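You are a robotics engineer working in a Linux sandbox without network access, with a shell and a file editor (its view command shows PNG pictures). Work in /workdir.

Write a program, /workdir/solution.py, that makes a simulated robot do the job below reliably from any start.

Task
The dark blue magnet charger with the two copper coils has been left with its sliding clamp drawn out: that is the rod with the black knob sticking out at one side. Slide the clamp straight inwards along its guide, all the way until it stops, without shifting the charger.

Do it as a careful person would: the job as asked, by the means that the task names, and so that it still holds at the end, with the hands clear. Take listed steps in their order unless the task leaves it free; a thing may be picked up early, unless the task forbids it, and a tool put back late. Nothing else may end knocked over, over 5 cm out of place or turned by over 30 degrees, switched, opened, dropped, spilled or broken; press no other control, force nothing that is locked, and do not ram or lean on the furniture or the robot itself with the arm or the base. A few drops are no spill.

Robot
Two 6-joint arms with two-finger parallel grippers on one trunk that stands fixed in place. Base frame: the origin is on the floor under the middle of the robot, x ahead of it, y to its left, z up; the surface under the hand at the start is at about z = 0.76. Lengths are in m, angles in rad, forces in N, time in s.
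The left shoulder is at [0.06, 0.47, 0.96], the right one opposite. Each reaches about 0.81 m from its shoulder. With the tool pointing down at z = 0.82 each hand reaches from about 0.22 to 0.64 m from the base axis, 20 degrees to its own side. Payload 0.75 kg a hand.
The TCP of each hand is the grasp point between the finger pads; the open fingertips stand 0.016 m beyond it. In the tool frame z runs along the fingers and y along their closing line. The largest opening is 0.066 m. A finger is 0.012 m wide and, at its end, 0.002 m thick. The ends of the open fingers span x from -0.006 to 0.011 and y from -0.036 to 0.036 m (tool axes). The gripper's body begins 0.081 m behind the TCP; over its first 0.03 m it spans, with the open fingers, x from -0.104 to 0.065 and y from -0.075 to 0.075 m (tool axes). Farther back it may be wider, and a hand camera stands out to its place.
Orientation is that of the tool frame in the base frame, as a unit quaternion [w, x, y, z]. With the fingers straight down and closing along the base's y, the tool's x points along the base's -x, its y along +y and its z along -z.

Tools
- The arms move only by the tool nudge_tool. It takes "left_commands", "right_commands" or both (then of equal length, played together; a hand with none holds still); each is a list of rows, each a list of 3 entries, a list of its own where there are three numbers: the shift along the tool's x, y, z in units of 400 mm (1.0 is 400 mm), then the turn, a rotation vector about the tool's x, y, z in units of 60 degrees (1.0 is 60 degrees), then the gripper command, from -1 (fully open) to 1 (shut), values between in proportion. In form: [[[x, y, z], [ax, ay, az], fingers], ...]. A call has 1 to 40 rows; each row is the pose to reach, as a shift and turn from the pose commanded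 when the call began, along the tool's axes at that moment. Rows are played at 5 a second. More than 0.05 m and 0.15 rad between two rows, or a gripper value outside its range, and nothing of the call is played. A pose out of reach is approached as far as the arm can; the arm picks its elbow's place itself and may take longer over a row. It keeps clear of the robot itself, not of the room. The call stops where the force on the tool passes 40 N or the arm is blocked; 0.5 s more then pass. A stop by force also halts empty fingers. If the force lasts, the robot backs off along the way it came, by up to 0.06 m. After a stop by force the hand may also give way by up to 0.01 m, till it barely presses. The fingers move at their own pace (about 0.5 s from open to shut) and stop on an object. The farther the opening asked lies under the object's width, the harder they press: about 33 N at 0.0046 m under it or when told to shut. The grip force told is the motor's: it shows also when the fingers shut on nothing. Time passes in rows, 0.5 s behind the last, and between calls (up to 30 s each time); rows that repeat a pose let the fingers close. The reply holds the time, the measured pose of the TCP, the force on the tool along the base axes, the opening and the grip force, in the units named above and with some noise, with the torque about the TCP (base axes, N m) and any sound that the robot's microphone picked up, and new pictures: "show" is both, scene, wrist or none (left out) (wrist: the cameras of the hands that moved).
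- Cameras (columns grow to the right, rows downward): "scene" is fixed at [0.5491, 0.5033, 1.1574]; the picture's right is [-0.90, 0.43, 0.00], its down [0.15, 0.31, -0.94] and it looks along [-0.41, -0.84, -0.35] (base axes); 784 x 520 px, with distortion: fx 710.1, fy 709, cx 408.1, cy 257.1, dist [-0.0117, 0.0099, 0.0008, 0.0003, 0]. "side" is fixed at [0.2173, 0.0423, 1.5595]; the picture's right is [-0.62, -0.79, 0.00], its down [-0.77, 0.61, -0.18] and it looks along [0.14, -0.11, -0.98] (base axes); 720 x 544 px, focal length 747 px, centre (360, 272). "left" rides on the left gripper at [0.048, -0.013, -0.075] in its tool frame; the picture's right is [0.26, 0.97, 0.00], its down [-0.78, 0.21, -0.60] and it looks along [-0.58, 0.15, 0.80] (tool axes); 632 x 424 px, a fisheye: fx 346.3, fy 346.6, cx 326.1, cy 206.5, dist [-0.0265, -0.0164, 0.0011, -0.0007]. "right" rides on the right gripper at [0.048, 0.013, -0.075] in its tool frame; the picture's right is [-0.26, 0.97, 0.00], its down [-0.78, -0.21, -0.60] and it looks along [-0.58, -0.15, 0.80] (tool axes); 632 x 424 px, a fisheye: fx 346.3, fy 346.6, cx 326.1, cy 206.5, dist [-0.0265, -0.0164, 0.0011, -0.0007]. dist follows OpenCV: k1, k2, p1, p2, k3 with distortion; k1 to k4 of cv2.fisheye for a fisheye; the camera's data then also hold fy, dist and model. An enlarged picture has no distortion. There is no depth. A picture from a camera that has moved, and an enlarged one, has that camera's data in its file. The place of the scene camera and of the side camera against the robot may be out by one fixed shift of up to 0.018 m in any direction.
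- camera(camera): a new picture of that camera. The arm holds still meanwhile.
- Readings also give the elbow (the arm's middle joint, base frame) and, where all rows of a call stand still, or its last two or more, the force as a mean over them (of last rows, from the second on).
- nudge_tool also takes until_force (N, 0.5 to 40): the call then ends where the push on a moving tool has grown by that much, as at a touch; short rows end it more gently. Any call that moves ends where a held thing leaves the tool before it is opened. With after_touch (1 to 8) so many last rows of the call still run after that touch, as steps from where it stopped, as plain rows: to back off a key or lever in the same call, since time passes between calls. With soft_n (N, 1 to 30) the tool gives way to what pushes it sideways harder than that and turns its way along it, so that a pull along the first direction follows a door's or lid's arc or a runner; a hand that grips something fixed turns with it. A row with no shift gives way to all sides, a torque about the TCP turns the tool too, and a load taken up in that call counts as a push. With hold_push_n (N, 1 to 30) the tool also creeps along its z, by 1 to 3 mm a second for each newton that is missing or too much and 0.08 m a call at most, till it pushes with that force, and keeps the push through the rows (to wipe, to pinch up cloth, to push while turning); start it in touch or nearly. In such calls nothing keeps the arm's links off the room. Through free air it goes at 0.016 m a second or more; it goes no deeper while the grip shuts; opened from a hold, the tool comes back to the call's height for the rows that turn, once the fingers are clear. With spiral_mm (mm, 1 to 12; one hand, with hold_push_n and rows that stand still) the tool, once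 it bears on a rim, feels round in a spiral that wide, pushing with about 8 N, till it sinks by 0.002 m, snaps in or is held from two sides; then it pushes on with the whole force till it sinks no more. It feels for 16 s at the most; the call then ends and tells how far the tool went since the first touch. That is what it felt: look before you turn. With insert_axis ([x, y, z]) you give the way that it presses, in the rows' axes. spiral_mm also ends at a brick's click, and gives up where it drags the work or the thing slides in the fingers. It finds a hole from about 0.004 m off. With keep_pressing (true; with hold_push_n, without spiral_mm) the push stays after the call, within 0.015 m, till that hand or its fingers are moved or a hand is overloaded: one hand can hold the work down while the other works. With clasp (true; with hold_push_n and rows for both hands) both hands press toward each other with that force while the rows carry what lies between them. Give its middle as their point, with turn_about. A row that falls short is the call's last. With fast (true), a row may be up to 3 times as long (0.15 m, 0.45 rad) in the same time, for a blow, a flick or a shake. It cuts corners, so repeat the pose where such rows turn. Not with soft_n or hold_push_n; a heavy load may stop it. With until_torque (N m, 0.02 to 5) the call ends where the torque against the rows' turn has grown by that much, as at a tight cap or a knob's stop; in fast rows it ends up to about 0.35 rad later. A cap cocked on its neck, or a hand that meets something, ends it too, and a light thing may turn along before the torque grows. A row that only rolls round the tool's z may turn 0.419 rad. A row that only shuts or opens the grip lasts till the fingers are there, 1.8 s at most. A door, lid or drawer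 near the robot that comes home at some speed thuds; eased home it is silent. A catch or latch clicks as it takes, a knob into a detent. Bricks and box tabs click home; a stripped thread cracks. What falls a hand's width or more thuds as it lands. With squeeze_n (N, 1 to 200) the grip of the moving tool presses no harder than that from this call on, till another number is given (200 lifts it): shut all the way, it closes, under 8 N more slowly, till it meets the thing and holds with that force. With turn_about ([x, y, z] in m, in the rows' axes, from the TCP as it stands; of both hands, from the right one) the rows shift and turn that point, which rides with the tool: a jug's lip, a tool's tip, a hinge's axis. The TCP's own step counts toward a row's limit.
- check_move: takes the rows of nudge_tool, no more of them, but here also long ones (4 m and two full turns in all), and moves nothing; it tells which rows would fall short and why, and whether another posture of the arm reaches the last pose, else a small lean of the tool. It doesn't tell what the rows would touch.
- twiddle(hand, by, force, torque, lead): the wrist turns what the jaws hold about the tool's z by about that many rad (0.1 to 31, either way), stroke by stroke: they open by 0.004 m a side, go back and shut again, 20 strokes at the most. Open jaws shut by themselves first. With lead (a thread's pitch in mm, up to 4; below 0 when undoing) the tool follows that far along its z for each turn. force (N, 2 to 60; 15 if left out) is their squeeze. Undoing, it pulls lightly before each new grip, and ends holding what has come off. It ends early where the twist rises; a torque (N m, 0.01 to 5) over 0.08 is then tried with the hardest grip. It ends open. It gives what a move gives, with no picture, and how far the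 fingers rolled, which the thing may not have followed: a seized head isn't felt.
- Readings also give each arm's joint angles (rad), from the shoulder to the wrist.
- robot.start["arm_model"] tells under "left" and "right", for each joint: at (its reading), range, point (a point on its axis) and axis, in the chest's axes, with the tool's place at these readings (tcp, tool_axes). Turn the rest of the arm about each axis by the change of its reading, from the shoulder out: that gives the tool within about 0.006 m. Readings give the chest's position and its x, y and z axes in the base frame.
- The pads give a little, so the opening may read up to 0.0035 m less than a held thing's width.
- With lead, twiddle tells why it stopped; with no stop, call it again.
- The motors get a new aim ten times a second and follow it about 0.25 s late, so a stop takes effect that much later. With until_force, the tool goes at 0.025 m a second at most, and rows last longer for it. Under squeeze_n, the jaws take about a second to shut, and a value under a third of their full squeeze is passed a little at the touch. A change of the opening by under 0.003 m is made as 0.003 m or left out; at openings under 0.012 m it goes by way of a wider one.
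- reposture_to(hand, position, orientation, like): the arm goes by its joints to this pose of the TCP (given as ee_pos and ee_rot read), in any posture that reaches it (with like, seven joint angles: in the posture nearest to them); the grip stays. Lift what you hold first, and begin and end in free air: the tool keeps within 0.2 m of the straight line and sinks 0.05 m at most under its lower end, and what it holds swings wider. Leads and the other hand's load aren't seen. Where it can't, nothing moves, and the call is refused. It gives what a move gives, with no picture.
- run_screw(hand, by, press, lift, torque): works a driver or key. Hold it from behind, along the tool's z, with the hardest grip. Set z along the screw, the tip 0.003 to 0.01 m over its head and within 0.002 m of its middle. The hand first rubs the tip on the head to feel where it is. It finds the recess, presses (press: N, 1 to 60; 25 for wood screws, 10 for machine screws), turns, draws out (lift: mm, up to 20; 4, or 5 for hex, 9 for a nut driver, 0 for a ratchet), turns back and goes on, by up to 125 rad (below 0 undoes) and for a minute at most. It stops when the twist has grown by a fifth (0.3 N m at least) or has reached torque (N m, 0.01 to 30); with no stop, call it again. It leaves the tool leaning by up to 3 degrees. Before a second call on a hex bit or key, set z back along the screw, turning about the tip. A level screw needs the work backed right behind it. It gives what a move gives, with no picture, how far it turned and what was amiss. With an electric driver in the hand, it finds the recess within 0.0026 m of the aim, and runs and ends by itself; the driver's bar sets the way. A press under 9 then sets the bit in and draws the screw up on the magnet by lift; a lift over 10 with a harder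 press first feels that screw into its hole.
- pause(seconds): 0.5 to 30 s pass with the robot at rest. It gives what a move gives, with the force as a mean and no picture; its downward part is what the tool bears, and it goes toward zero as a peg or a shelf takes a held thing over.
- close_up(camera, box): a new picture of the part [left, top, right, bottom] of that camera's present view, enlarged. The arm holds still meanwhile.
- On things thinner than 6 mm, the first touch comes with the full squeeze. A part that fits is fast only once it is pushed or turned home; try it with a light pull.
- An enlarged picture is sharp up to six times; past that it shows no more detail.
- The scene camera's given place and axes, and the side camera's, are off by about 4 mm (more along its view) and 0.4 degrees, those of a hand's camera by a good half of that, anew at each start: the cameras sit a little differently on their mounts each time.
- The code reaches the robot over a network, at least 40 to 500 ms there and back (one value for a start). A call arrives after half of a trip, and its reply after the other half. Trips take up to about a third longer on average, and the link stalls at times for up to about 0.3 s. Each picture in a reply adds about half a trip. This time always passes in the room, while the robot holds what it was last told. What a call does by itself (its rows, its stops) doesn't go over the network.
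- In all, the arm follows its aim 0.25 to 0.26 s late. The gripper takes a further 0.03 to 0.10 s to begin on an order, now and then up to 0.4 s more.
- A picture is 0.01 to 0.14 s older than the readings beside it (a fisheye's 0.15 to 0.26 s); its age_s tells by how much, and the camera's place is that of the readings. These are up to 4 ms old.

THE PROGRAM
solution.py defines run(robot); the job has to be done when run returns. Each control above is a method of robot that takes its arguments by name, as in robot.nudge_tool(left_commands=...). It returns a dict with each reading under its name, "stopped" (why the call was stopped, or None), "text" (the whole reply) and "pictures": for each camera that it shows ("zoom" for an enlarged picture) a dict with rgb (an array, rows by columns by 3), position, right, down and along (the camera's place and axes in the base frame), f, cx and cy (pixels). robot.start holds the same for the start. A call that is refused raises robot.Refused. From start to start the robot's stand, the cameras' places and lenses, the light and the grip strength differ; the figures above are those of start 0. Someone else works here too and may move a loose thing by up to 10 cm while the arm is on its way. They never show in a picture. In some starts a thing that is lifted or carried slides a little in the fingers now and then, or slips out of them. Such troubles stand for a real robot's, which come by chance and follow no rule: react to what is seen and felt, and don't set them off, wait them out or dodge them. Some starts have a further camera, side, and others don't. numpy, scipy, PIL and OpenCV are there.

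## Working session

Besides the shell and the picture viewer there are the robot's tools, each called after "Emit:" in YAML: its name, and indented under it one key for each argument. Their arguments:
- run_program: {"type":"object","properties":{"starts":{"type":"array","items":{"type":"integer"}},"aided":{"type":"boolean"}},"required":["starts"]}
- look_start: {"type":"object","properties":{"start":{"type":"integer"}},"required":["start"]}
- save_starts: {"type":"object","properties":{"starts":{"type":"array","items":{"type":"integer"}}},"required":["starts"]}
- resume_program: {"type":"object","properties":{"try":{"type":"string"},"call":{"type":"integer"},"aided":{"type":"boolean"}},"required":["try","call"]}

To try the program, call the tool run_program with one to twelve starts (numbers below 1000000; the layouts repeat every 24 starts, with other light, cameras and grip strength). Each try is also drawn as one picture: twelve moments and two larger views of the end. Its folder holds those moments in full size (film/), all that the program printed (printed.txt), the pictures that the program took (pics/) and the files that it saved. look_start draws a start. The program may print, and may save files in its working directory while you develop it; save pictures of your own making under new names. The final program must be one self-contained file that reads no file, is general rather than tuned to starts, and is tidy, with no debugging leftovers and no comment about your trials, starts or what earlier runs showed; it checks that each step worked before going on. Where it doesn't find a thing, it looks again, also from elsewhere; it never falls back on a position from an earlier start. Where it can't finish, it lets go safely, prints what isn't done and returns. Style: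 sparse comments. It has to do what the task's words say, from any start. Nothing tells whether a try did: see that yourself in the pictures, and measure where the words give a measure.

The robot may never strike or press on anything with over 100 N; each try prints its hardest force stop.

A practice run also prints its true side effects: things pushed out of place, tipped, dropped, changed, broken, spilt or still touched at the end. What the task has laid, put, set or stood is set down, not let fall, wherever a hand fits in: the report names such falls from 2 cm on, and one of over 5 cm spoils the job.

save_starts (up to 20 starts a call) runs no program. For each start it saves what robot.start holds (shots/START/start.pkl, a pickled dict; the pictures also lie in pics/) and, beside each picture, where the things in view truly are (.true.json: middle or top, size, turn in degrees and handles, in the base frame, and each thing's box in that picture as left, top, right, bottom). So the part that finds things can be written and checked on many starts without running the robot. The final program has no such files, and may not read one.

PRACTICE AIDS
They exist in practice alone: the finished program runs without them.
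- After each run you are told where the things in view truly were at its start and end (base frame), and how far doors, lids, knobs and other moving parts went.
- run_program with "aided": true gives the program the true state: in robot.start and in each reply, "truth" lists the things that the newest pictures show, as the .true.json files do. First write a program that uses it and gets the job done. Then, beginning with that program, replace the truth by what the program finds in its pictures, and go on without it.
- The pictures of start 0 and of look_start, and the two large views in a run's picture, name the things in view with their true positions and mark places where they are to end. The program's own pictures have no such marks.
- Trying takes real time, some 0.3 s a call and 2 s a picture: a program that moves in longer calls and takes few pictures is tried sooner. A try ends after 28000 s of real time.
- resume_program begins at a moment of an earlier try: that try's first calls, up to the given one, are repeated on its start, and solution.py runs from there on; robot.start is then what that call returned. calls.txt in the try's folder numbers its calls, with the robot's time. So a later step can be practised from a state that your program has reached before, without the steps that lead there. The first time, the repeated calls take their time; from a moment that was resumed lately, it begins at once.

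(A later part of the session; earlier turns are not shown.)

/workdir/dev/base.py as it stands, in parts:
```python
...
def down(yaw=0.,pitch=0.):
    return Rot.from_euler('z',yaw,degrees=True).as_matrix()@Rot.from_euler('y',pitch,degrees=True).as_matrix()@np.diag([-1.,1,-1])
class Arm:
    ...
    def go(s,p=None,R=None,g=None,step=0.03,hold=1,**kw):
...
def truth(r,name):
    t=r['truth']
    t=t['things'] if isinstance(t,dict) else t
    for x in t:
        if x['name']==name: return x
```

View /workdir/dev/a.png

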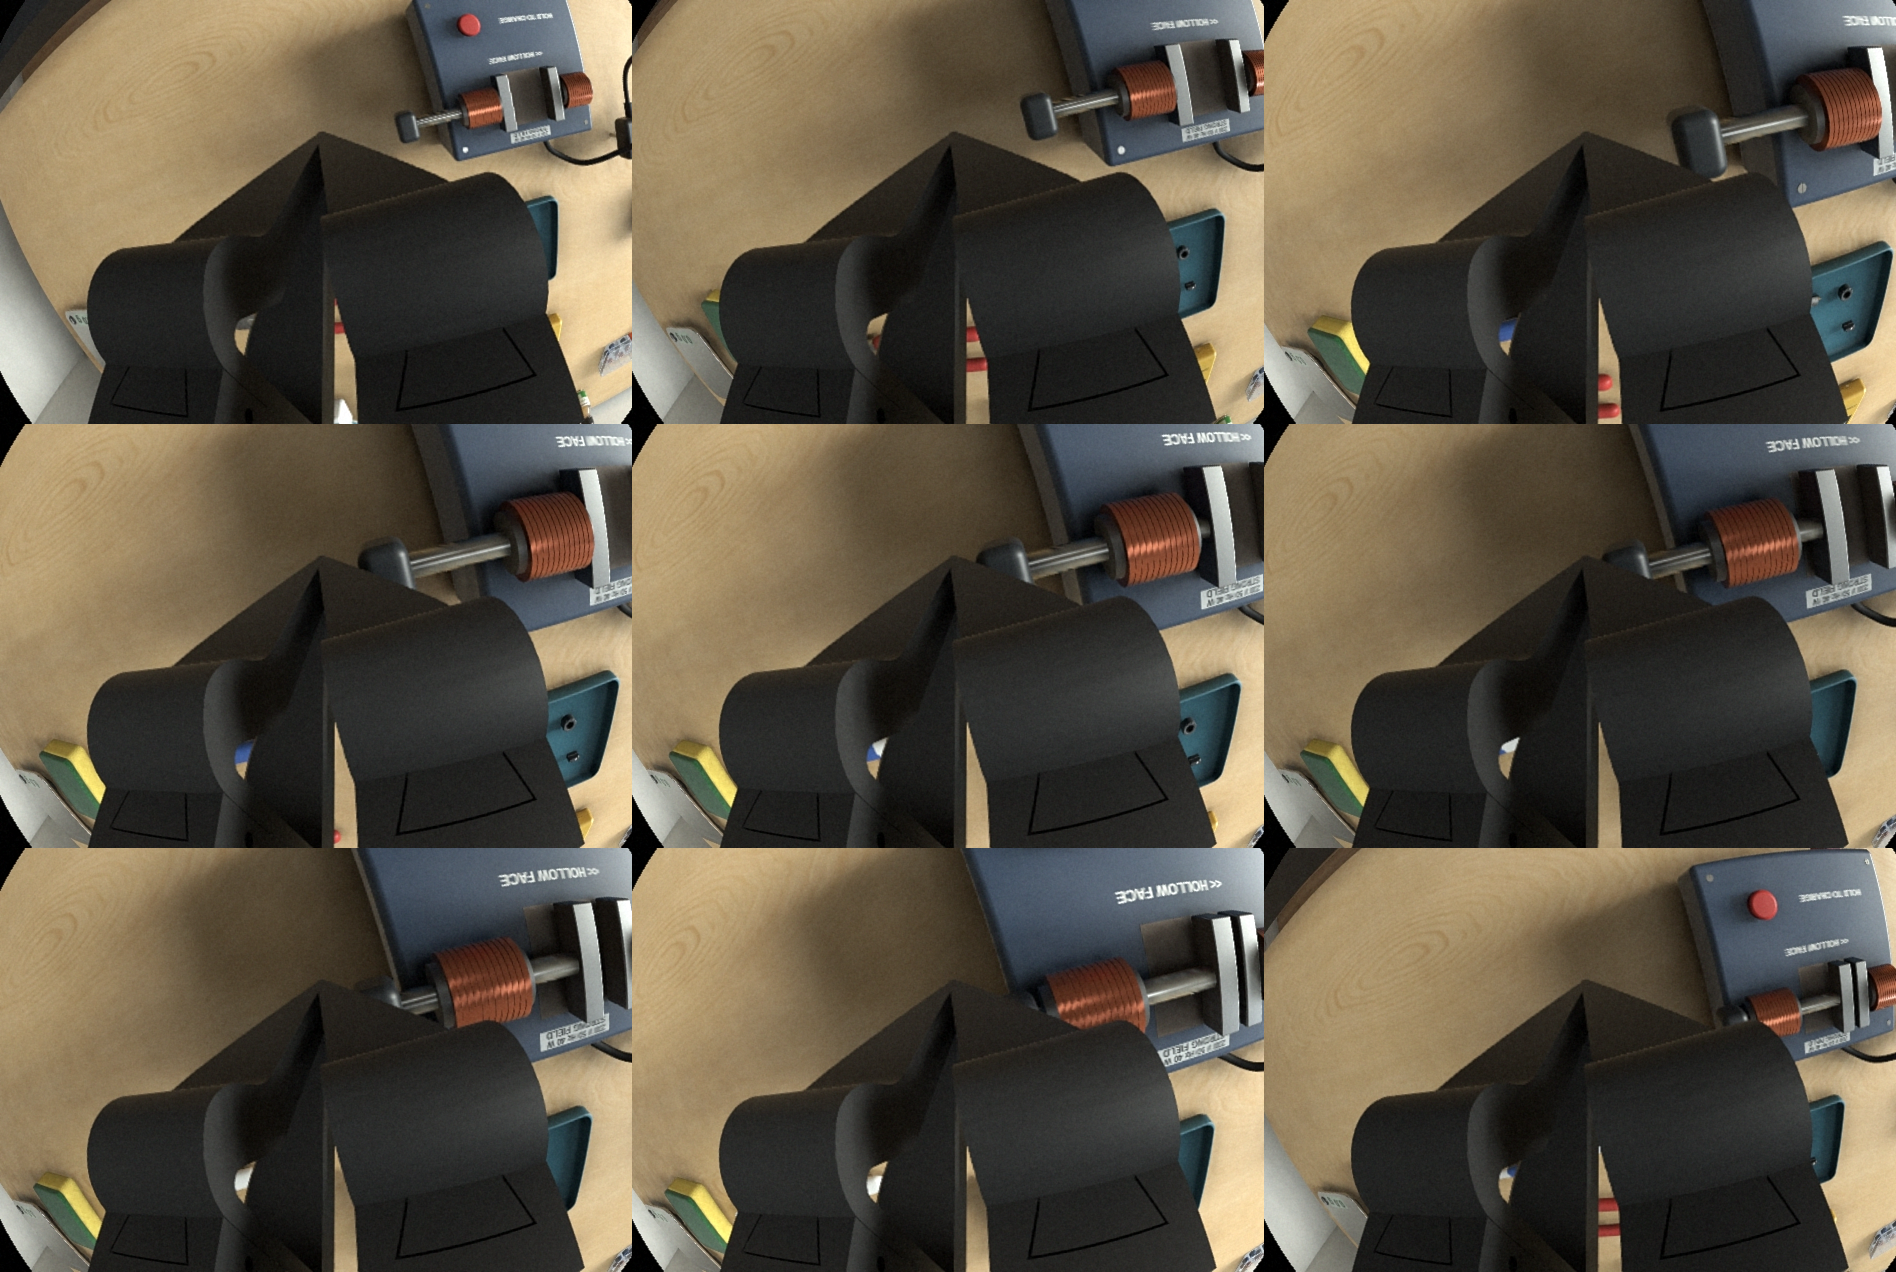

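View /workdir/runs/004_start3/film.png

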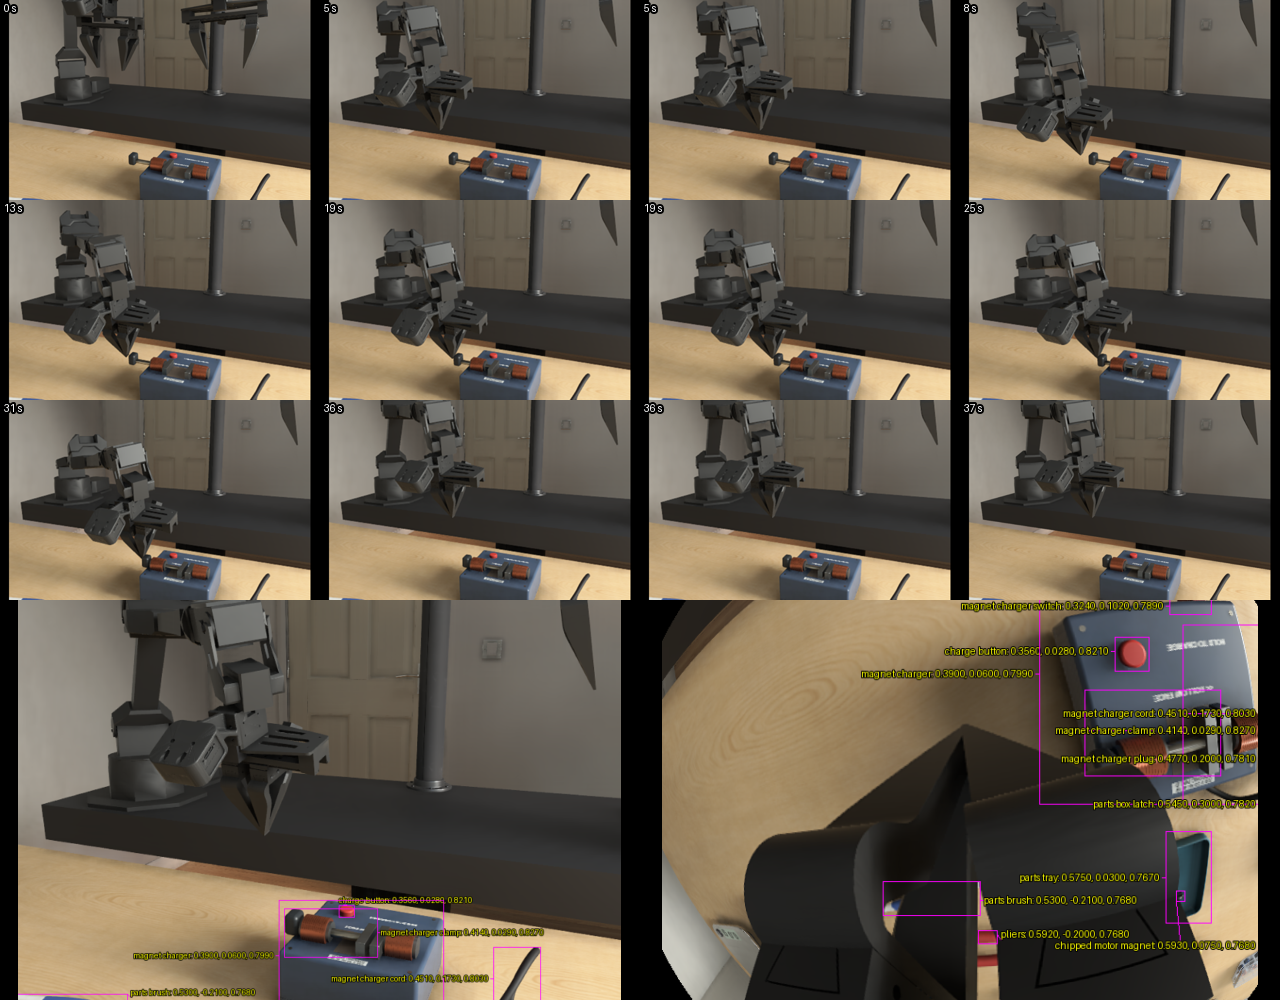

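```bash
cd /workdir; python3 -c "
import pickle
o=pickle.load(open('runs/004_start3/out.pkl','rb'))
for c,r in o: print({k:v for k,v in r.items() if k in('time','right_ee_pos','right_joint angles','right_wrist_force')}, r['text'][:60].replace('\n','|'))
print(o[5][1].keys())
"
cat dev/base.py > solution.py; cat >> solution.py <<'E'
def run(robot):
    k=np.array(truth(robot.start,'magnet charger clamp')['handles'][0])
    L=Arm(robot,'left');R=Arm(robot,'right')
    out=[]
    L.go(L.cp+[0,0.15,0.05])
    def shot(cams=('right',)):
        print('   ',R.last['right_joint angles'],[l for l in R.last['text'].split('\n') if not l.startswith(('left','right_','chest','time','right joints'))])
        for c in cams:
            r=robot.camera(camera=c); out.append((c,r))
            a=truth(r,'magnet charger clamp');b=truth(r,'magnet charger')
            print('   ',a and (a['now'],a['centre']),b and (b['centre'],b['yaw']))
    R.go(k+[-0.02,-0.03,0.14],down(0,15),g=1)
    R.go(k+[0,-0.03,0.06],down(0,15))
    R.go(k+[0,-0.03,0.008],down(0,15),step=0.01); shot()
    for y in [0.015,0.025,0.035,0.045,0.055]:
        R.go(k+[0,y,0.008],step=0.002); shot()
    R.go(k+[0,0,0.008],step=0.01); shot()
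    R.go(k+[-0.03,0,0.1]); shot()
    pickle.dump(out,open('out.pkl','wb'))
E
```

```text
{} taken
{} taken
{} taken
{} taken
{} taken
{} taken
{} taken
{} taken
{} taken
{} taken
{} taken
{} taken
{} taken
{} taken
{} taken
{} taken
{} taken
{} taken
{} taken
{} taken
{} taken
{} taken
dict_keys(['stopped', 'text', 'taken', 'truth', 'pictures'])
```

Emit:
run_program:
  starts: [3,4]
  aided: true

```text
start 3: the program ran to its end; ended at 23 s after 19 calls; force stops 0; side effects: none; picture: runs/005_start3/film.png
truly, at the start (base frame, m): magnet charger clamp middle [0.414, -0.001, 0.827], slid to 0.0 (shut 0.03, open 0.0); charge button middle [0.356, 0.028, 0.821], slid to -0.0 (shut 0.0, open 0.003); magnet charger switch middle [0.324, 0.102, 0.789], turned to 8.0 degrees (shut 8.0, open -8.0); magnet charger middle [0.39, 0.06, 0.799], turned -90.0 degrees; magnet charger cord middle [0.451, 0.173, 0.803]; magnet charger plug middle [0.477, 0.2, 0.781], turned -90.0 degrees; parts brush middle [0.53, -0.21, 0.768], turned -82.0 degrees; split tyre middle [0.555, 0.065, 0.767], turned -90.0 degrees; scorched armature middle [0.549, 0.032, 0.768], turned -98.0 degrees; pliers middle [0.592, -0.2, 0.768], turned -96.0 degrees; parts tray middle [0.575, 0.03, 0.767], turned -90.0 degrees; chipped motor magnet middle [0.593, 0.075, 0.768], turned -90.0 degrees; parts box latch middle [0.545, 0.3, 0.782], turned to 13.0 degrees (shut 0.0, open 110.0); motor armature middle [0.596, 0.038, 0.768], turned -70.0 degrees; rear wheelset middle [0.588, -0.005, 0.769], turned -115.0 degrees; brush holder middle [0.588, 0.245, 0.769], turned -90.0 degrees
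truly, at the end (base frame, m): magnet charger clamp middle [0.414, -0.001, 0.827], slid to -0.0 (shut 0.03, open 0.0); charge button middle [0.356, 0.028, 0.821], slid to -0.0 (shut 0.0, open 0.003); magnet charger middle [0.39, 0.06, 0.799], turned -90.0 degrees; magnet charger switch middle [0.324, 0.102, 0.789], turned to 8.0 degrees (shut 8.0, open -8.0); parts brush middle [0.53, -0.21, 0.768], turned -82.0 degrees; scorched armature middle [0.549, 0.032, 0.768], turned -98.0 degrees; rear wheelset middle [0.588, -0.005, 0.769], turned -115.0 degrees; parts tray middle [0.575, 0.03, 0.767], turned -90.0 degrees; split tyre middle [0.555, 0.065, 0.767], turned -90.0 degrees; pliers middle [0.592, -0.2, 0.768], turned -96.0 degrees; magnet charger cord middle [0.451, 0.173, 0.803]; motor armature middle [0.596, 0.038, 0.768], turned -70.0 degrees; chipped motor magnet middle [0.593, 0.075, 0.768], turned -90.0 degrees; magnet charger plug middle [0.477, 0.2, 0.781], turned -90.0 degrees; armature tester button middle [0.712, -0.08, 0.787], slid to -0.0 (shut 0.0, open 0.003); parts box latch middle [0.545, 0.3, 0.782], turned to 13.0 degrees (shut 0.0, open 110.0)
truly, parts that move: magnet charger clamp slides from 30 (shut) to 0 (open) mm: 0 at the start, 0 to 18 on the way, -0 at the end; charge button slides from 0 (shut) to 3 (open) mm: -0 at the start, -0 to -0 on the way, -0 at the end; magnet charger switch turns from 8 (shut) to -8 (open) degrees: 8 at the start, 8 to 8 on the way, 8 at the end; parts box latch turns from 0 (shut) to 110 (open) degrees: 13 at the start, 13 to 13 on the way, 13 at the end; parts box lid turns from 0 (shut) to 172 (open) degrees: 6.8 at the start, 6.8 to 6.8 on the way, 6.8 at the end; armature tester button slides from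 0 (shut) to 3 (open) mm: -0 at the start, -0 to -0 on the way, -0 at the end; gauss meter button slides from 0 (shut) to 3 (open) mm: -0 at the start, -0 to -0 on the way, -0 at the end
85, 0.766] []
    (0.0, [0.414, -0.001, 0.827]) ([0.39, 0.06, 0.799], -90.0)
right t 12.6 cmd [ 0.414 -0.02   0.84 ] err [ 3.2 -4.9 14.1] rot [ 1.  -1.1 -0. ] F [-11.  -12.1   6.2] open 0.0 25.4 None
    [0.829, 1.199, 0.0, 0.257, 0.197, 1.834, 0.862] ['right hand out of reach, approached as far as the arm can: row 22 (row 22: joint 2 at its end (1 is at the shoulder); short by 0.004 m and 0.0 rad)']
    (0.0137, [0.414, 0.013, 0.827]) ([0.39, 0.06, 0.799], -90.0)
right t 14.1 cmd [ 0.414 -0.01   0.84 ] err [  3.3 -11.4  14.7] rot [ 1.6 -1.4  0. ] F [ 0.2 -1.3  9.7] open 0.0 24.5 None
    [0.831, 1.234, 0.0, 0.182, 0.202, 1.859, 0.871] ['right hand out of reach, approached as far as the arm can: row 3 (row 3: joint 2 at its end (1 is at the shoulder); short by 0.004 m and 0.0 rad)']
    (0.0148, [0.414, 0.014, 0.827]) ([0.39, 0.06, 0.799], -90.0)
right t 15.7 cmd [0.414 0.    0.84 ] err [  3.8 -21.6  16.3] rot [ 1.8 -1.6 -0.5] F [ 2.1 -2.9 12.2] open 0.0 24.7 None
    [0.831, 1.227, 0.0, 0.192, 0.201, 1.855, 0.876] ['right hand out of reach, approached as far as the arm can: row 4 (row 4: joint 2 at its end (1 is at the shoulder); short by 0.004 m and 0.0 rad)']
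    (0.0145, [0.414, 0.013, 0.827]) ([0.39, 0.06, 0.799], -90.0)
right t 17.1 cmd [0.414 0.01  0.84 ] err [  3.8 -30.3  16.3] rot [ 2.  -1.7 -0.7] F [ 1.2 -2.2 13.6] open 0.0 25.0 None
    [0.831, 1.227, 0.0, 0.192, 0.204, 1.85, 0.881] ['right hand out of reach, approached as far as the arm can: row 3 (row 3: joint 2 at its end (1 is at the shoulder); short by 0.004 m and 0.0 rad)']
    (0.0158, [0.414, 0.015, 0.827]) ([0.39, 0.06, 0.799], -90.0)
right t 18.6 cmd [0.414 0.02  0.84 ] err [  3.5 -38.2  16.4] rot [ 2.2 -2.  -0.9] F [ 2.6 -3.  12.9] open 0.0 24.9 None
    [0.834, 1.229, 0.0, 0.188, 0.204, 1.843, 0.885] ['right hand out of reach, approached as far as the arm can: row 3 (row 3: joint 2 at its end (1 is at the shoulder); short by 0.004 m and 0.0 rad)']
    (0.018, [0.414, 0.017, 0.827]) ([0.39, 0.06, 0.799], -90.0)
right t 20.9 cmd [ 0.414 -0.035  0.84 ] err [-10.8 -37.1 -18.4] rot [-0.4  0.6 -0.2] F [22.6 21.9 -4.6] open 0.0 25.1 None
    [0.787, 0.916, 0.0, 0.93, 0.188, 1.496, 0.757] []
    (-0.0, [0.414, -0.001, 0.827]) ([0.39, 0.06, 0.799], -90.0)
right t 22.7 cmd [ 0.384 -0.035  0.932] err [ -5.1 -40.6 -19.6] rot [-0.7  0.4 -0.3] F [ 4.   3.9 -7.3] open 0.0 25.1 None
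    [0.817, 0.738, 0.0, 0.956, 0.19, 1.641, 0.815] []
    (-0.0, [0.414, -0.001, 0.827]) ([0.39, 0.06, 0.799], -90.0)

start 4: the program ran to its end; ended at 19 s after 19 calls; force stops 0; side effects: none; picture: runs/005_start4/film.png
truly, at the start (base frame, m): magnet charger clamp middle [0.414, 0.099, 0.827], slid to 0.0 (shut 0.03, open 0.0); charge button middle [0.356, 0.128, 0.821], slid to -0.0 (shut 0.0, open 0.003); magnet charger cord middle [0.451, 0.273, 0.803]; magnet charger middle [0.39, 0.16, 0.799], turned -90.0 degrees; magnet charger switch middle [0.324, 0.202, 0.789], turned to 8.0 degrees (shut 8.0, open -8.0); magnet charger plug middle [0.477, 0.3, 0.781], turned -90.0 degrees; parts brush middle [0.53, -0.11, 0.768], turned -82.0 degrees; pliers middle [0.592, -0.1, 0.768], turned -96.0 degrees; split tyre middle [0.555, 0.165, 0.767], turned -90.0 degrees; scorched armature middle [0.549, 0.132, 0.768], turned -98.0 degrees; chipped motor magnet middle [0.593, 0.175, 0.768], turned -90.0 degrees; parts tray middle [0.575, 0.13, 0.767], turned -90.0 degrees; sponge middle [0.55, -0.29, 0.776]; motor armature middle [0.596, 0.138, 0.768], turned -70.0 degrees; motor armature middle [0.564, 0.345, 0.765], turned 165.0 degrees; motor armature middle [0.566, 0.355, 0.774], turned -152.0 degrees
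truly, at the end (base frame, m): magnet charger clamp middle [0.414, 0.099, 0.827], slid to 0.0 (shut 0.03, open 0.0); parts brush middle [0.53, -0.11, 0.768], turned -82.0 degrees; charge button middle [0.356, 0.128, 0.821], slid to -0.0 (shut 0.0, open 0.003); pliers middle [0.592, -0.1, 0.768], turned -96.0 degrees; magnet charger cord middle [0.451, 0.273, 0.803]; magnet charger plug middle [0.477, 0.3, 0.781], turned -90.0 degrees; magnet charger middle [0.39, 0.16, 0.799], turned -90.0 degrees; parts box latch middle [0.545, 0.4, 0.782], turned to 13.0 degrees (shut 0.0, open 110.0); sponge middle [0.55, -0.29, 0.776]; rear wheelset middle [0.588, 0.095, 0.769], turned -115.0 degrees; magnet charger switch middle [0.324, 0.202, 0.789], turned to 8.0 degrees (shut 8.0, open -8.0); scorched armature middle [0.549, 0.132, 0.768], turned -98.0 degrees; motor magnet middle [0.562, 0.378, 0.772], turned 174.0 degrees; parts box lid middle [0.581, 0.398, 0.786], turned to 6.8 degrees (shut 0.0, open 172.0); motor magnet middle [0.563, 0.382, 0.772], turned -6.0 degrees; motor magnet middle [0.566, 0.37, 0.772], turned -96.0 degrees
truly, parts that move: magnet charger clamp slides from 30 (shut) to 0 (open) mm: 0 at the start, 0 to 0 on the way, 0 at the end; charge button slides from 0 (shut) to 3 (open) mm: -0 at the start, -0 to -0 on the way, -0 at the end; magnet charger switch turns from 8 (shut) to -8 (open) degrees: 8 at the start, 8 to 8 on the way, 8 at the end; parts box latch turns from 0 (shut) to 110 (open) degrees: 13 at the start, 13 to 13 on the way, 13 at the end; parts box lid turns from 0 (shut) to 172 (open) degrees: 6.8 at the start, 6.8 to 6.8 on the way, 6.8 at the end; armature tester button slides from 0 (shut) to 3 (open) mm: -0 at the start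, -0 to -0 on the way, -0 at the end
92, 0.096, 1.641, 0.829] []
    (0.0, [0.414, 0.099, 0.827]) ([0.39, 0.16, 0.799], -90.0)
right t 9.3 cmd [0.414 0.08  0.84 ] err [  23.5 -104.     1.1] rot [ 0.1 -7.9  0.1] F [-3.8 -5.   1.5] open 0.0 23.5 None
    [0.836, 1.223, 0.0, 0.236, 0.094, 1.765, 0.848] ['right hand out of reach, approached as far as the arm can: row 7 (row 7: joint 2 at its end (1 is at the shoulder); short by 0.003 m and 0.0 rad)']
    (0.0, [0.414, 0.099, 0.827]) ([0.39, 0.16, 0.799], -90.0)
right t 10.8 cmd [0.414 0.09  0.84 ] err [  22.  -112.4    0.9] rot [ 0.1 -7.9  0.1] F [-1.  -0.8  3.2] open 0.0 23.6 None
    [0.841, 1.236, 0.0, 0.211, 0.096, 1.775, 0.853] ['right hand out of reach, approached as far as the arm can: row 3 (row 3: joint 2 at its end (1 is at the shoulder); short by 0.004 m and 0.0 rad)']
    (0.0, [0.414, 0.099, 0.827]) ([0.39, 0.16, 0.799], -90.0)
right t 12.3 cmd [0.414 0.1   0.84 ] err [  21.1 -120.2    0.5] rot [ 0.4 -8.   0.2] F [-0.3 -1.   3.3] open 0.0 23.1 None
    [0.843, 1.241, 0.0, 0.204, 0.098, 1.773, 0.857] ['right hand out of reach, approached as far as the arm can: row 3 (row 3: joint 2 at its end (1 is at the shoulder); short by 0.003 m and 0.0 rad)']
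    (0.0, [0.414, 0.099, 0.827]) ([0.39, 0.16, 0.799], -90.0)
right t 13.8 cmd [0.414 0.11  0.84 ] err [  19.5 -127.9    0.2] rot [ 0.5 -8.1  0.2] F [-0.5 -1.   2.6] open 0.0 24.1 None
    [0.846, 1.241, 0.0, 0.202, 0.098, 1.772, 0.86] ['right hand out of reach, approached as far as the arm can: row 3 (row 3: joint 2 at its end (1 is at the shoulder); short by 0.004 m and 0.0 rad)']
    (0.0, [0.414, 0.099, 0.827]) ([0.39, 0.16, 0.799], -90.0)
right t 15.0 cmd [0.414 0.12  0.84 ] err [  18.8 -137.3    0. ] rot [ 0.5 -8.1  0.2] F [-0.5 -1.3  2.8] open 0.0 23.8 None
    [0.85, 1.243, 0.0, 0.202, 0.098, 1.772, 0.86] ['right hand out of reach, approached as far as the arm can: row 2 (row 2: joint 2 at its end (1 is at the shoulder); short by 0.003 m and 0.0 rad)']
    (0.0, [0.414, 0.099, 0.827]) ([0.39, 0.16, 0.799], -90.0)
right t 17.3 cmd [0.414 0.065 0.84 ] err [  13.4 -137.7  -20. ] rot [-0.7 -6.5  0.1] F [20.  21.1 -3.4] open 0.0 23.6 None
    [0.789, 0.915, 0.0, 0.922, 0.098, 1.421, 0.768] []
    (0.0, [0.414, 0.099, 0.827]) ([0.39, 0.16, 0.799], -90.0)
right t 19.2 cmd [0.384 0.065 0.932] err [   5.7 -138.2  -23. ] rot [-0.4 -7.1  0.2] F [16.3 18.5 -1.8] open 0.0 23.1 None
    [0.84, 0.696, 0.0, 1.025, 0.098, 1.518, 0.827] []
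    (0.0, [0.414, 0.099, 0.827]) ([0.39, 0.16, 0.799], -90.0)
```

```bash
cd /workdir; cat > dev/grid.py <<'E'
import cv2,numpy as np,sys
out=sys.argv[1]; cols=int(sys.argv[2]); w=int(sys.argv[3])
ims=[]
for f in sys.argv[4:]:
    im=cv2.imread(f); im=cv2.resize(im,(w,int(w*0.671)),interpolation=cv2.INTER_AREA if im.shape[1]>w else cv2.INTER_CUBIC)
    cv2.putText(im,f.replace('runs/','').replace('pics/','')[-32:],(4,14),0,0.45,(0,255,255),1); ims.append(im)
while len(ims)%cols: ims.append(np.zeros_like(ims[0]))
cv2.imwrite(out,np.vstack([np.hstack(ims[i:i+cols]) for i in range(0,len(ims),cols)]))
E
ls runs/005_start3/film; python3 dev/grid.py dev/a.png 3 500 runs/005_start3/pics/*_right.png
cat > dev/b.py <<'E'
import cv2,glob,numpy as np
fs=sorted(glob.glob('runs/005_start3/film/*'))
ims=[cv2.imread(f) for f in fs]; print(ims[0].shape)
h,w=ims[0].shape[:2]
ims=[cv2.resize(i[int(h*.6):int(h*.95),int(w*.28):int(w*.65)],(400,260),interpolation=cv2.INTER_CUBIC) for i in ims[:12]]
cv2.imwrite('dev/b.png',np.vstack([np.hstack(ims[i:i+4]) for i in (0,4,8)]))
E
python3 dev/b.py
```

```text
00_0s.png
01_0s.png
02_5s.png
03_5s.png
04_5s.png
05_13s.png
06_13s.png
07_19s.png
08_19s.png
09_19s.png
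10_23s.png
11_23s.png
(400, 640, 3)
```

View /workdir/dev/a.png

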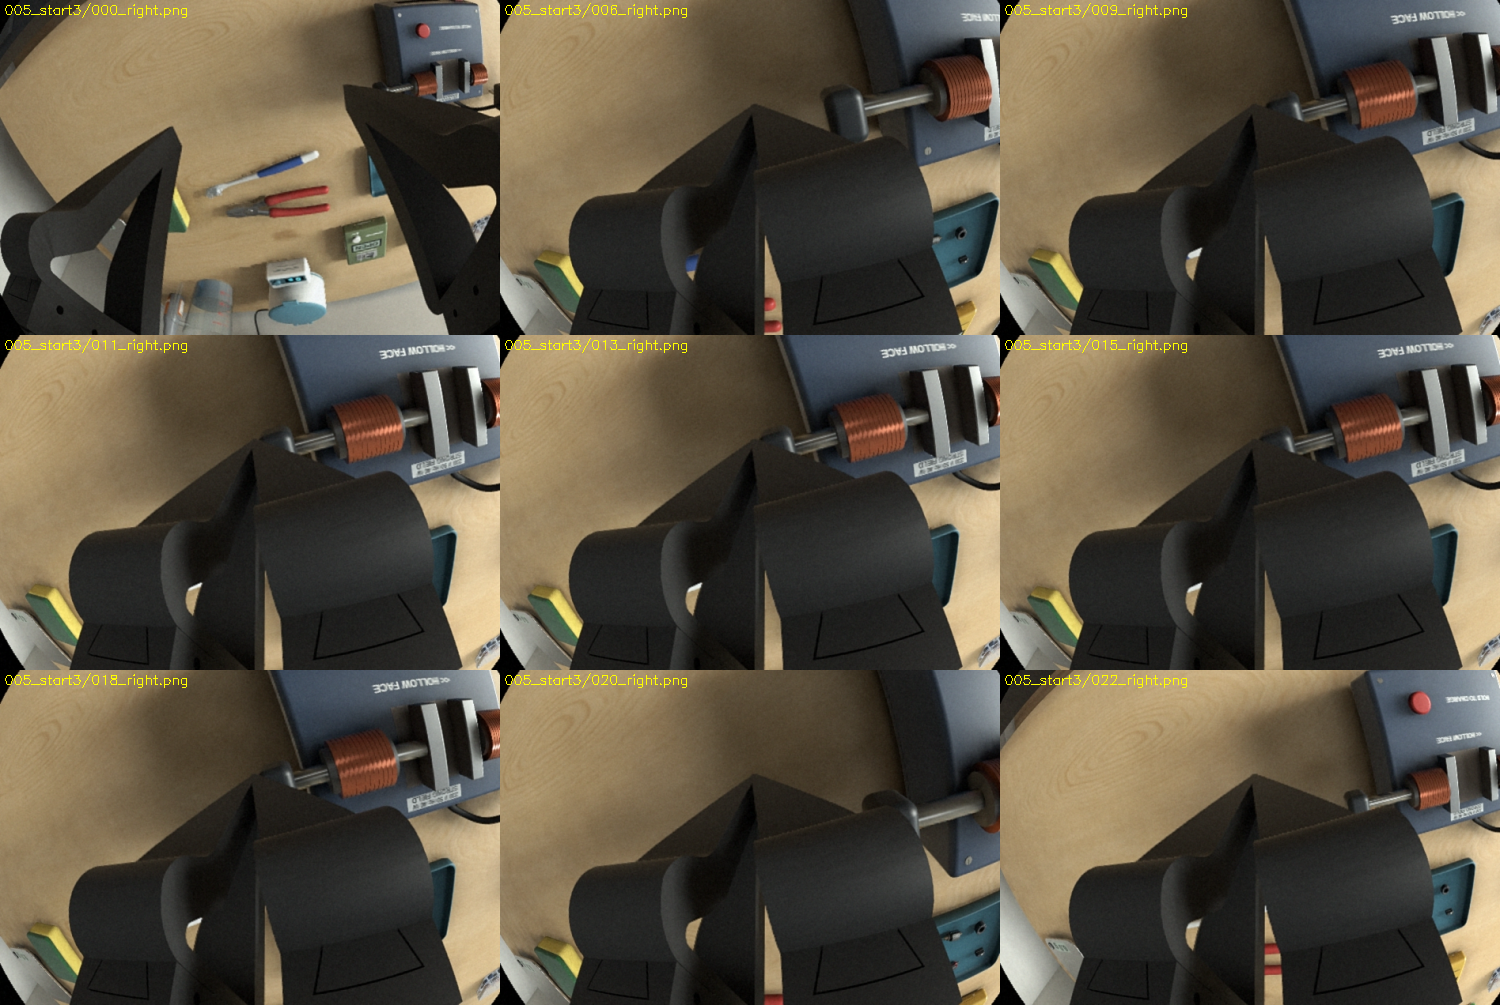

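View /workdir/dev/b.png

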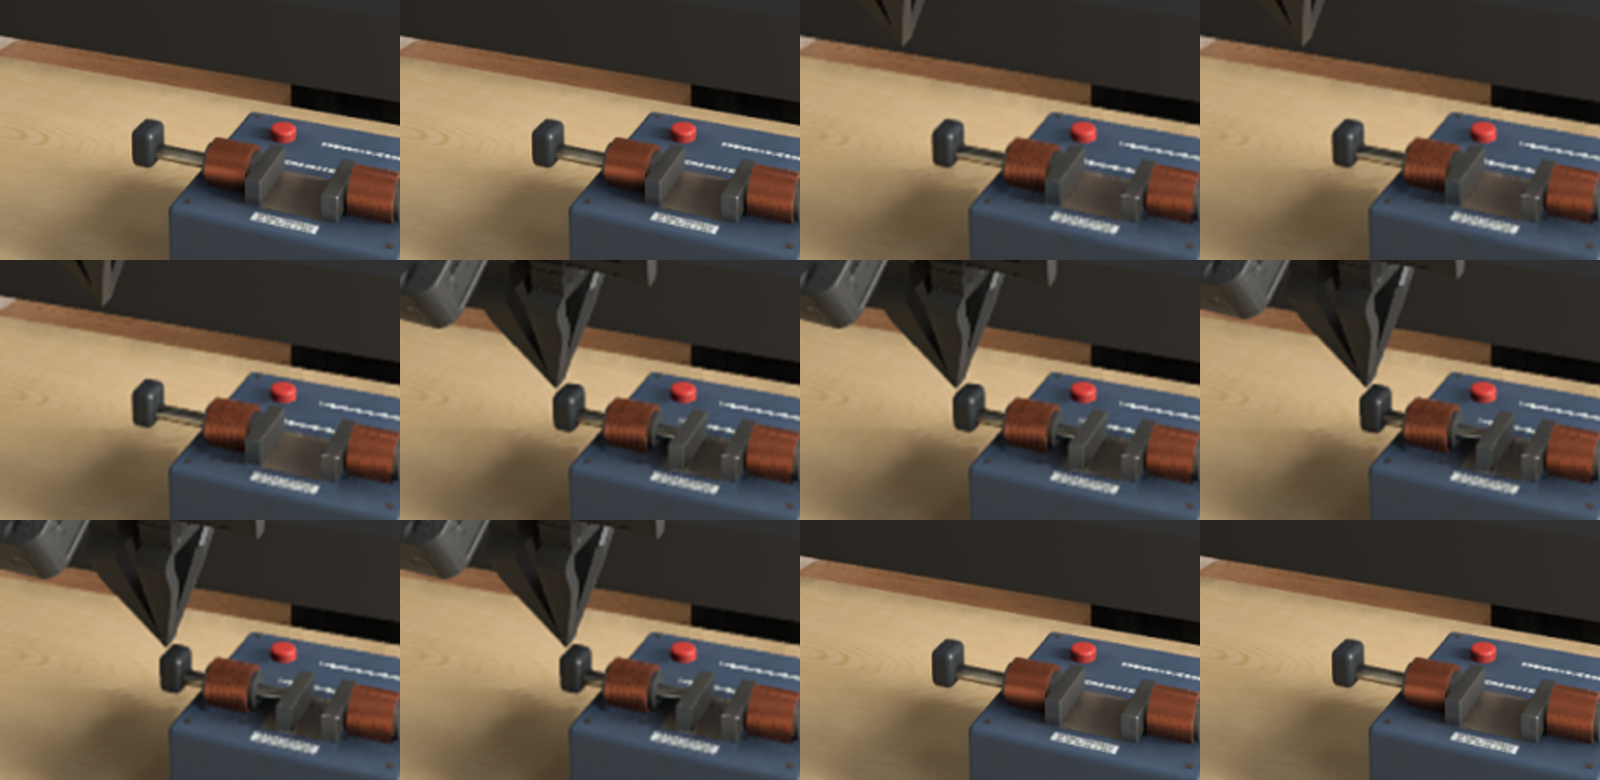

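```bash
cd /workdir; cat > dev/kin.py <<'E'
import numpy as np, pickle
from scipy.spatial.transform import Rotation as Rot
class Kin:
    def __init__(s,start,side):
        m=start['arm_model'][side]
        s.idx=[i for i,a in enumerate(m['axis']) if np.linalg.norm(a)>.5]
        C=np.array(start['chest axes']).T; o=np.array(start['chest position'])
        s.at=np.array(m['at'])[s.idx]; s.lim=np.array(m['range'])[s.idx]
        s.pt=np.array(m['point'])[s.idx]@C.T+o
        ax=np.array(m['axis'])[s.idx]@C.T; s.ax=ax/np.linalg.norm(ax,axis=1)[:,None]
        s.tcp=C@m['tcp']+o; s.R=C@np.array(m['tool_axes']).T
    def fk(s,q):
        R=np.eye(3);t=np.zeros(3);A=[];P=[]
        for a,p,d in zip(s.ax,s.pt,q-s.at):
            A.append(R@a);P.append(R@p+t)
            Q=Rot.from_rotvec(a*d).as_matrix()
            t=t+R@(p-Q@p);R=R@Q
        x=R@s.tcp+t;A=np.array(A)
        return x,R@s.R,np.vstack([np.cross(A,x-np.array(P)).T,A.T])
    def ik(s,p,R,q):
        q=q.copy()
        for _ in range(60):
            x,Q,J=s.fk(q); e=np.r_[p-x,Rot.from_matrix(R@Q.T).as_rotvec()]
            if np.abs(e).max()<1e-4: return q
            d=np.linalg.solve(J.T@J+1e-5*np.eye(6),J.T@e); d*=min(1,.3/np.abs(d).max())
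            q=np.clip(q+d,s.lim[:,0],s.lim[:,1])
def tool(yaw,out,fwd):
    # yaw about z, then fingers lean toward +y (fwd) and +x (out)
    return Rot.from_euler('y',-out,degrees=True).as_matrix()@Rot.from_euler('x',fwd,degrees=True).as_matrix()@Rot.from_euler('z',yaw,degrees=True).as_matrix()@np.diag([-1.,1,-1])
if __name__=='__main__':
    s=pickle.load(open('shots/0/start.pkl','rb'))
    np.set_printoptions(precision=2,suppress=True)
    for side in('right','left'):
        K=Kin(s,side)
        for y in(-0.035,0.015,0.065,0.165):
          for out,fwd in[(0,0),(0,20),(20,20),(35,20),(45,20)] if side=='right' else [(0,0),(20,0),(35,0),(20,15),(35,15)]:
            R=tool(0,out,fwd)
            print(side,y,out,fwd,R[:,2],[K.ik(np.array([.414,y+d,.836]),R,K.at) for d in(-.03,.03)])
E
python3 dev/kin.py
```

```text
right -0.035 0 0 [ 0.  0. -1.] [array([0.85, 0.78, 1.11, 0.  , 1.25, 0.85]), array([0.92, 1.02, 0.66, 0.  , 1.47, 0.92])]
right -0.035 0 20 [ 0.    0.34 -0.94] [array([0.76, 0.63, 1.44, 0.34, 0.86, 0.57]), array([0.84, 0.77, 1.17, 0.28, 0.95, 0.7 ])]
right -0.035 20 20 [ 0.32  0.34 -0.88] [array([ 0.86,  0.53,  1.68, -0.05,  0.45,  0.83]), array([ 0.94,  0.66,  1.43, -0.11,  0.57,  0.95])]
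right -0.035 35 20 [ 0.54  0.34 -0.77] [array([ 0.94,  0.51,  1.81, -0.96,  0.29,  1.69]), array([ 1.01,  0.63,  1.57, -0.78,  0.41,  1.54])]
right -0.035 45 20 [ 0.66  0.34 -0.66] [array([ 0.99,  0.52,  1.88, -1.66,  0.38,  2.36]), array([ 1.06,  0.64,  1.64, -1.34,  0.44,  2.06])]
right 0.015 0 0 [ 0.  0. -1.] [array([0.91, 0.96, 0.76, 0.  , 1.42, 0.91]), None]
right 0.015 0 20 [ 0.    0.34 -0.94] [array([0.83, 0.75, 1.22, 0.29, 0.93, 0.68]), array([0.9 , 0.94, 0.85, 0.24, 1.09, 0.81])]
right 0.015 20 20 [ 0.32  0.34 -0.88] [array([ 0.93,  0.63,  1.47, -0.1 ,  0.55,  0.94]), array([ 0.99,  0.79,  1.17, -0.13,  0.7 ,  1.01])]
right 0.015 35 20 [ 0.54  0.34 -0.77] [array([ 1.  ,  0.61,  1.61, -0.8 ,  0.39,  1.56]), array([ 1.07,  0.76,  1.33, -0.66,  0.52,  1.44])]
right 0.015 45 20 [ 0.66  0.34 -0.66] [array([ 1.05,  0.62,  1.68, -1.39,  0.43,  2.11]), array([ 1.11,  0.76,  1.4 , -1.12,  0.52,  1.85])]
right 0.065 0 0 [ 0.  0. -1.] [None, None]
right 0.065 0 20 [ 0.    0.34 -0.94] [array([0.89, 0.9 , 0.93, 0.25, 1.05, 0.79]), None]
right 0.065 20 20 [ 0.32  0.34 -0.88] [array([ 0.98,  0.76,  1.23, -0.13,  0.67,  1.  ]), array([ 1.04,  0.98,  0.81, -0.14,  0.88,  1.04])]
right 0.065 35 20 [ 0.54  0.34 -0.77] [array([ 1.06,  0.73,  1.38, -0.68,  0.5 ,  1.46]), array([ 1.11,  0.91,  1.02, -0.56,  0.67,  1.35])]
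right 0.065 45 20 [ 0.66  0.34 -0.66] [array([ 1.1 ,  0.73,  1.45, -1.16,  0.5 ,  1.89]), array([ 1.15,  0.91,  1.11, -0.93,  0.62,  1.64])]
right 0.165 0 0 [ 0.  0. -1.] [None, None]
right 0.165 0 20 [ 0.    0.34 -0.94] [None, None]
right 0.165 20 20 [ 0.32  0.34 -0.88] [None, None]
right 0.165 35 20 [ 0.54  0.34 -0.77] [array([ 1.14,  1.11,  0.63, -0.48,  0.85,  1.25]), None]
right 0.165 45 20 [ 0.66  0.34 -0.66] [array([ 1.18,  1.07,  0.77, -0.78,  0.75,  1.47]), None]
left -0.035 0 0 [ 0.  0. -1.] [None, array([0.93, 1.08, 0.53, 0.  , 1.53, 0.93])]
left -0.035 20 0 [ 0.34  0.   -0.94] [None, array([ 1.03,  0.86,  1.  , -0.33,  1.12,  1.15])]
left -0.035 35 0 [ 0.57  0.   -0.82] [array([ 1.15,  1.06,  0.69, -0.6 ,  1.18,  1.32]), array([ 1.1 ,  0.81,  1.18, -0.67,  0.96,  1.45])]
left -0.035 20 15 [ 0.33  0.26 -0.91] [None, array([ 1.07,  1.18,  0.39, -0.43,  1.63,  1.1 ])]
left -0.035 35 15 [ 0.55  0.26 -0.79] [None, array([ 1.14,  1.03,  0.77, -0.67,  1.39,  1.36])]
left 0.015 0 0 [ 0.  0. -1.] [array([0.94, 1.2 , 0.29, 0.  , 1.65, 0.94]), array([0.88, 0.84, 0.99, 0.  , 1.3 , 0.88])]
left 0.015 20 0 [ 0.34  0.   -0.94] [array([ 1.04,  0.9 ,  0.92, -0.33,  1.16,  1.15]), array([ 0.98,  0.71,  1.3 , -0.35,  0.97,  1.15])]
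left 0.015 35 0 [ 0.57  0.   -0.82] [array([ 1.11,  0.84,  1.12, -0.66,  0.99,  1.43]), array([ 1.06,  0.67,  1.46, -0.74,  0.83,  1.52])]
left 0.015 20 15 [ 0.33  0.26 -0.91] [None, array([ 1.03,  0.88,  0.98, -0.44,  1.36,  1.19])]
left 0.015 35 15 [ 0.55  0.26 -0.79] [array([ 1.14,  1.09,  0.65, -0.66,  1.44,  1.33]), array([ 1.1 ,  0.83,  1.16, -0.71,  1.22,  1.46])]
left 0.065 0 0 [ 0.  0. -1.] [array([0.89, 0.88, 0.93, 0.  , 1.34, 0.89]), array([0.81, 0.7 , 1.27, 0.  , 1.18, 0.81])]
left 0.065 20 0 [ 0.34  0.   -0.94] [array([ 0.99,  0.73,  1.25, -0.35,  0.99,  1.15]), array([ 0.92,  0.58,  1.53, -0.37,  0.85,  1.14])]
left 0.065 35 0 [ 0.57  0.   -0.82] [array([ 1.07,  0.7 ,  1.41, -0.73,  0.86,  1.5 ]), array([ 1.  ,  0.55,  1.68, -0.81,  0.73,  1.58])]
left 0.065 20 15 [ 0.33  0.26 -0.91] [array([ 1.04,  0.92,  0.9 , -0.44,  1.39,  1.18]), array([ 0.98,  0.72,  1.29, -0.46,  1.2 ,  1.21])]
left 0.065 35 15 [ 0.55  0.26 -0.79] [array([ 1.11,  0.87,  1.1 , -0.7 ,  1.25,  1.44]), array([ 1.05,  0.69,  1.44, -0.76,  1.09,  1.53])]
left 0.165 0 0 [ 0.  0. -1.] [array([0.76, 0.61, 1.44, 0.  , 1.1 , 0.76]), array([0.66, 0.49, 1.64, 0.  , 1.01, 0.66])]
left 0.165 20 0 [ 0.34  0.   -0.94] [array([ 0.86,  0.49,  1.69, -0.38,  0.77,  1.12]), array([ 0.77,  0.38,  1.89, -0.4 ,  0.66,  1.06])]
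left 0.165 35 0 [ 0.57  0.   -0.82] [array([ 0.95,  0.47,  1.83, -0.88,  0.65,  1.62]), array([ 0.85,  0.36,  2.04, -1.  ,  0.54,  1.68])]
left 0.165 20 15 [ 0.33  0.26 -0.91] [array([ 0.93,  0.62,  1.48, -0.49,  1.1 ,  1.21]), array([ 0.85,  0.49,  1.72, -0.53,  0.98,  1.2 ])]
left 0.165 35 15 [ 0.55  0.26 -0.79] [array([ 1.01,  0.6 ,  1.62, -0.8 ,  1.  ,  1.57]), array([ 0.93,  0.47,  1.86, -0.88,  0.88,  1.62])]
```

```bash
cd /workdir; cat dev/base.py > solution.py; sed -n '/^def tool/,/^if __name/p' dev/kin.py | head -3 >> solution.py; cat >> solution.py <<'E'
def run(robot):
    k=np.array(truth(robot.start,'magnet charger clamp')['handles'][0])
    L=Arm(robot,'left');R=Arm(robot,'right')
    out=[]
    L.go(L.cp+[0,0.15,0.05])
    def shot(cams=('right',)):
        print('   ',[l for l in R.last['text'].split('\n') if not l.startswith(('left','right_','chest','time','right joints'))])
        for c in cams:
            r=robot.camera(camera=c); out.append((c,r,R.last))
            a=truth(r,'magnet charger clamp');b=truth(r,'magnet charger')
            print('   ',a and (a['now'],a['centre']),b and (b['centre'],b['yaw']))
    R.go(k+[0,-0.04,0.14],tool(0,20,20),g=1); shot()
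    R.go(k+[0,-0.04,0.06]); shot()
    R.go(k+[0,-0.04,0.0],step=0.01); shot()
    for y in [0.0,-0.02,0.015,0.02,0.025,0.03,0.035,0.04,0.045]:
        R.go(k+[0,y,0.0],step=0.003); shot()
    R.go(k+[0,0,0.0],step=0.01); shot()
    R.go(k+[-0.03,0,0.1]); shot()
    pickle.dump(out,open('out.pkl','wb'))
E
```

```text
(no output)
```

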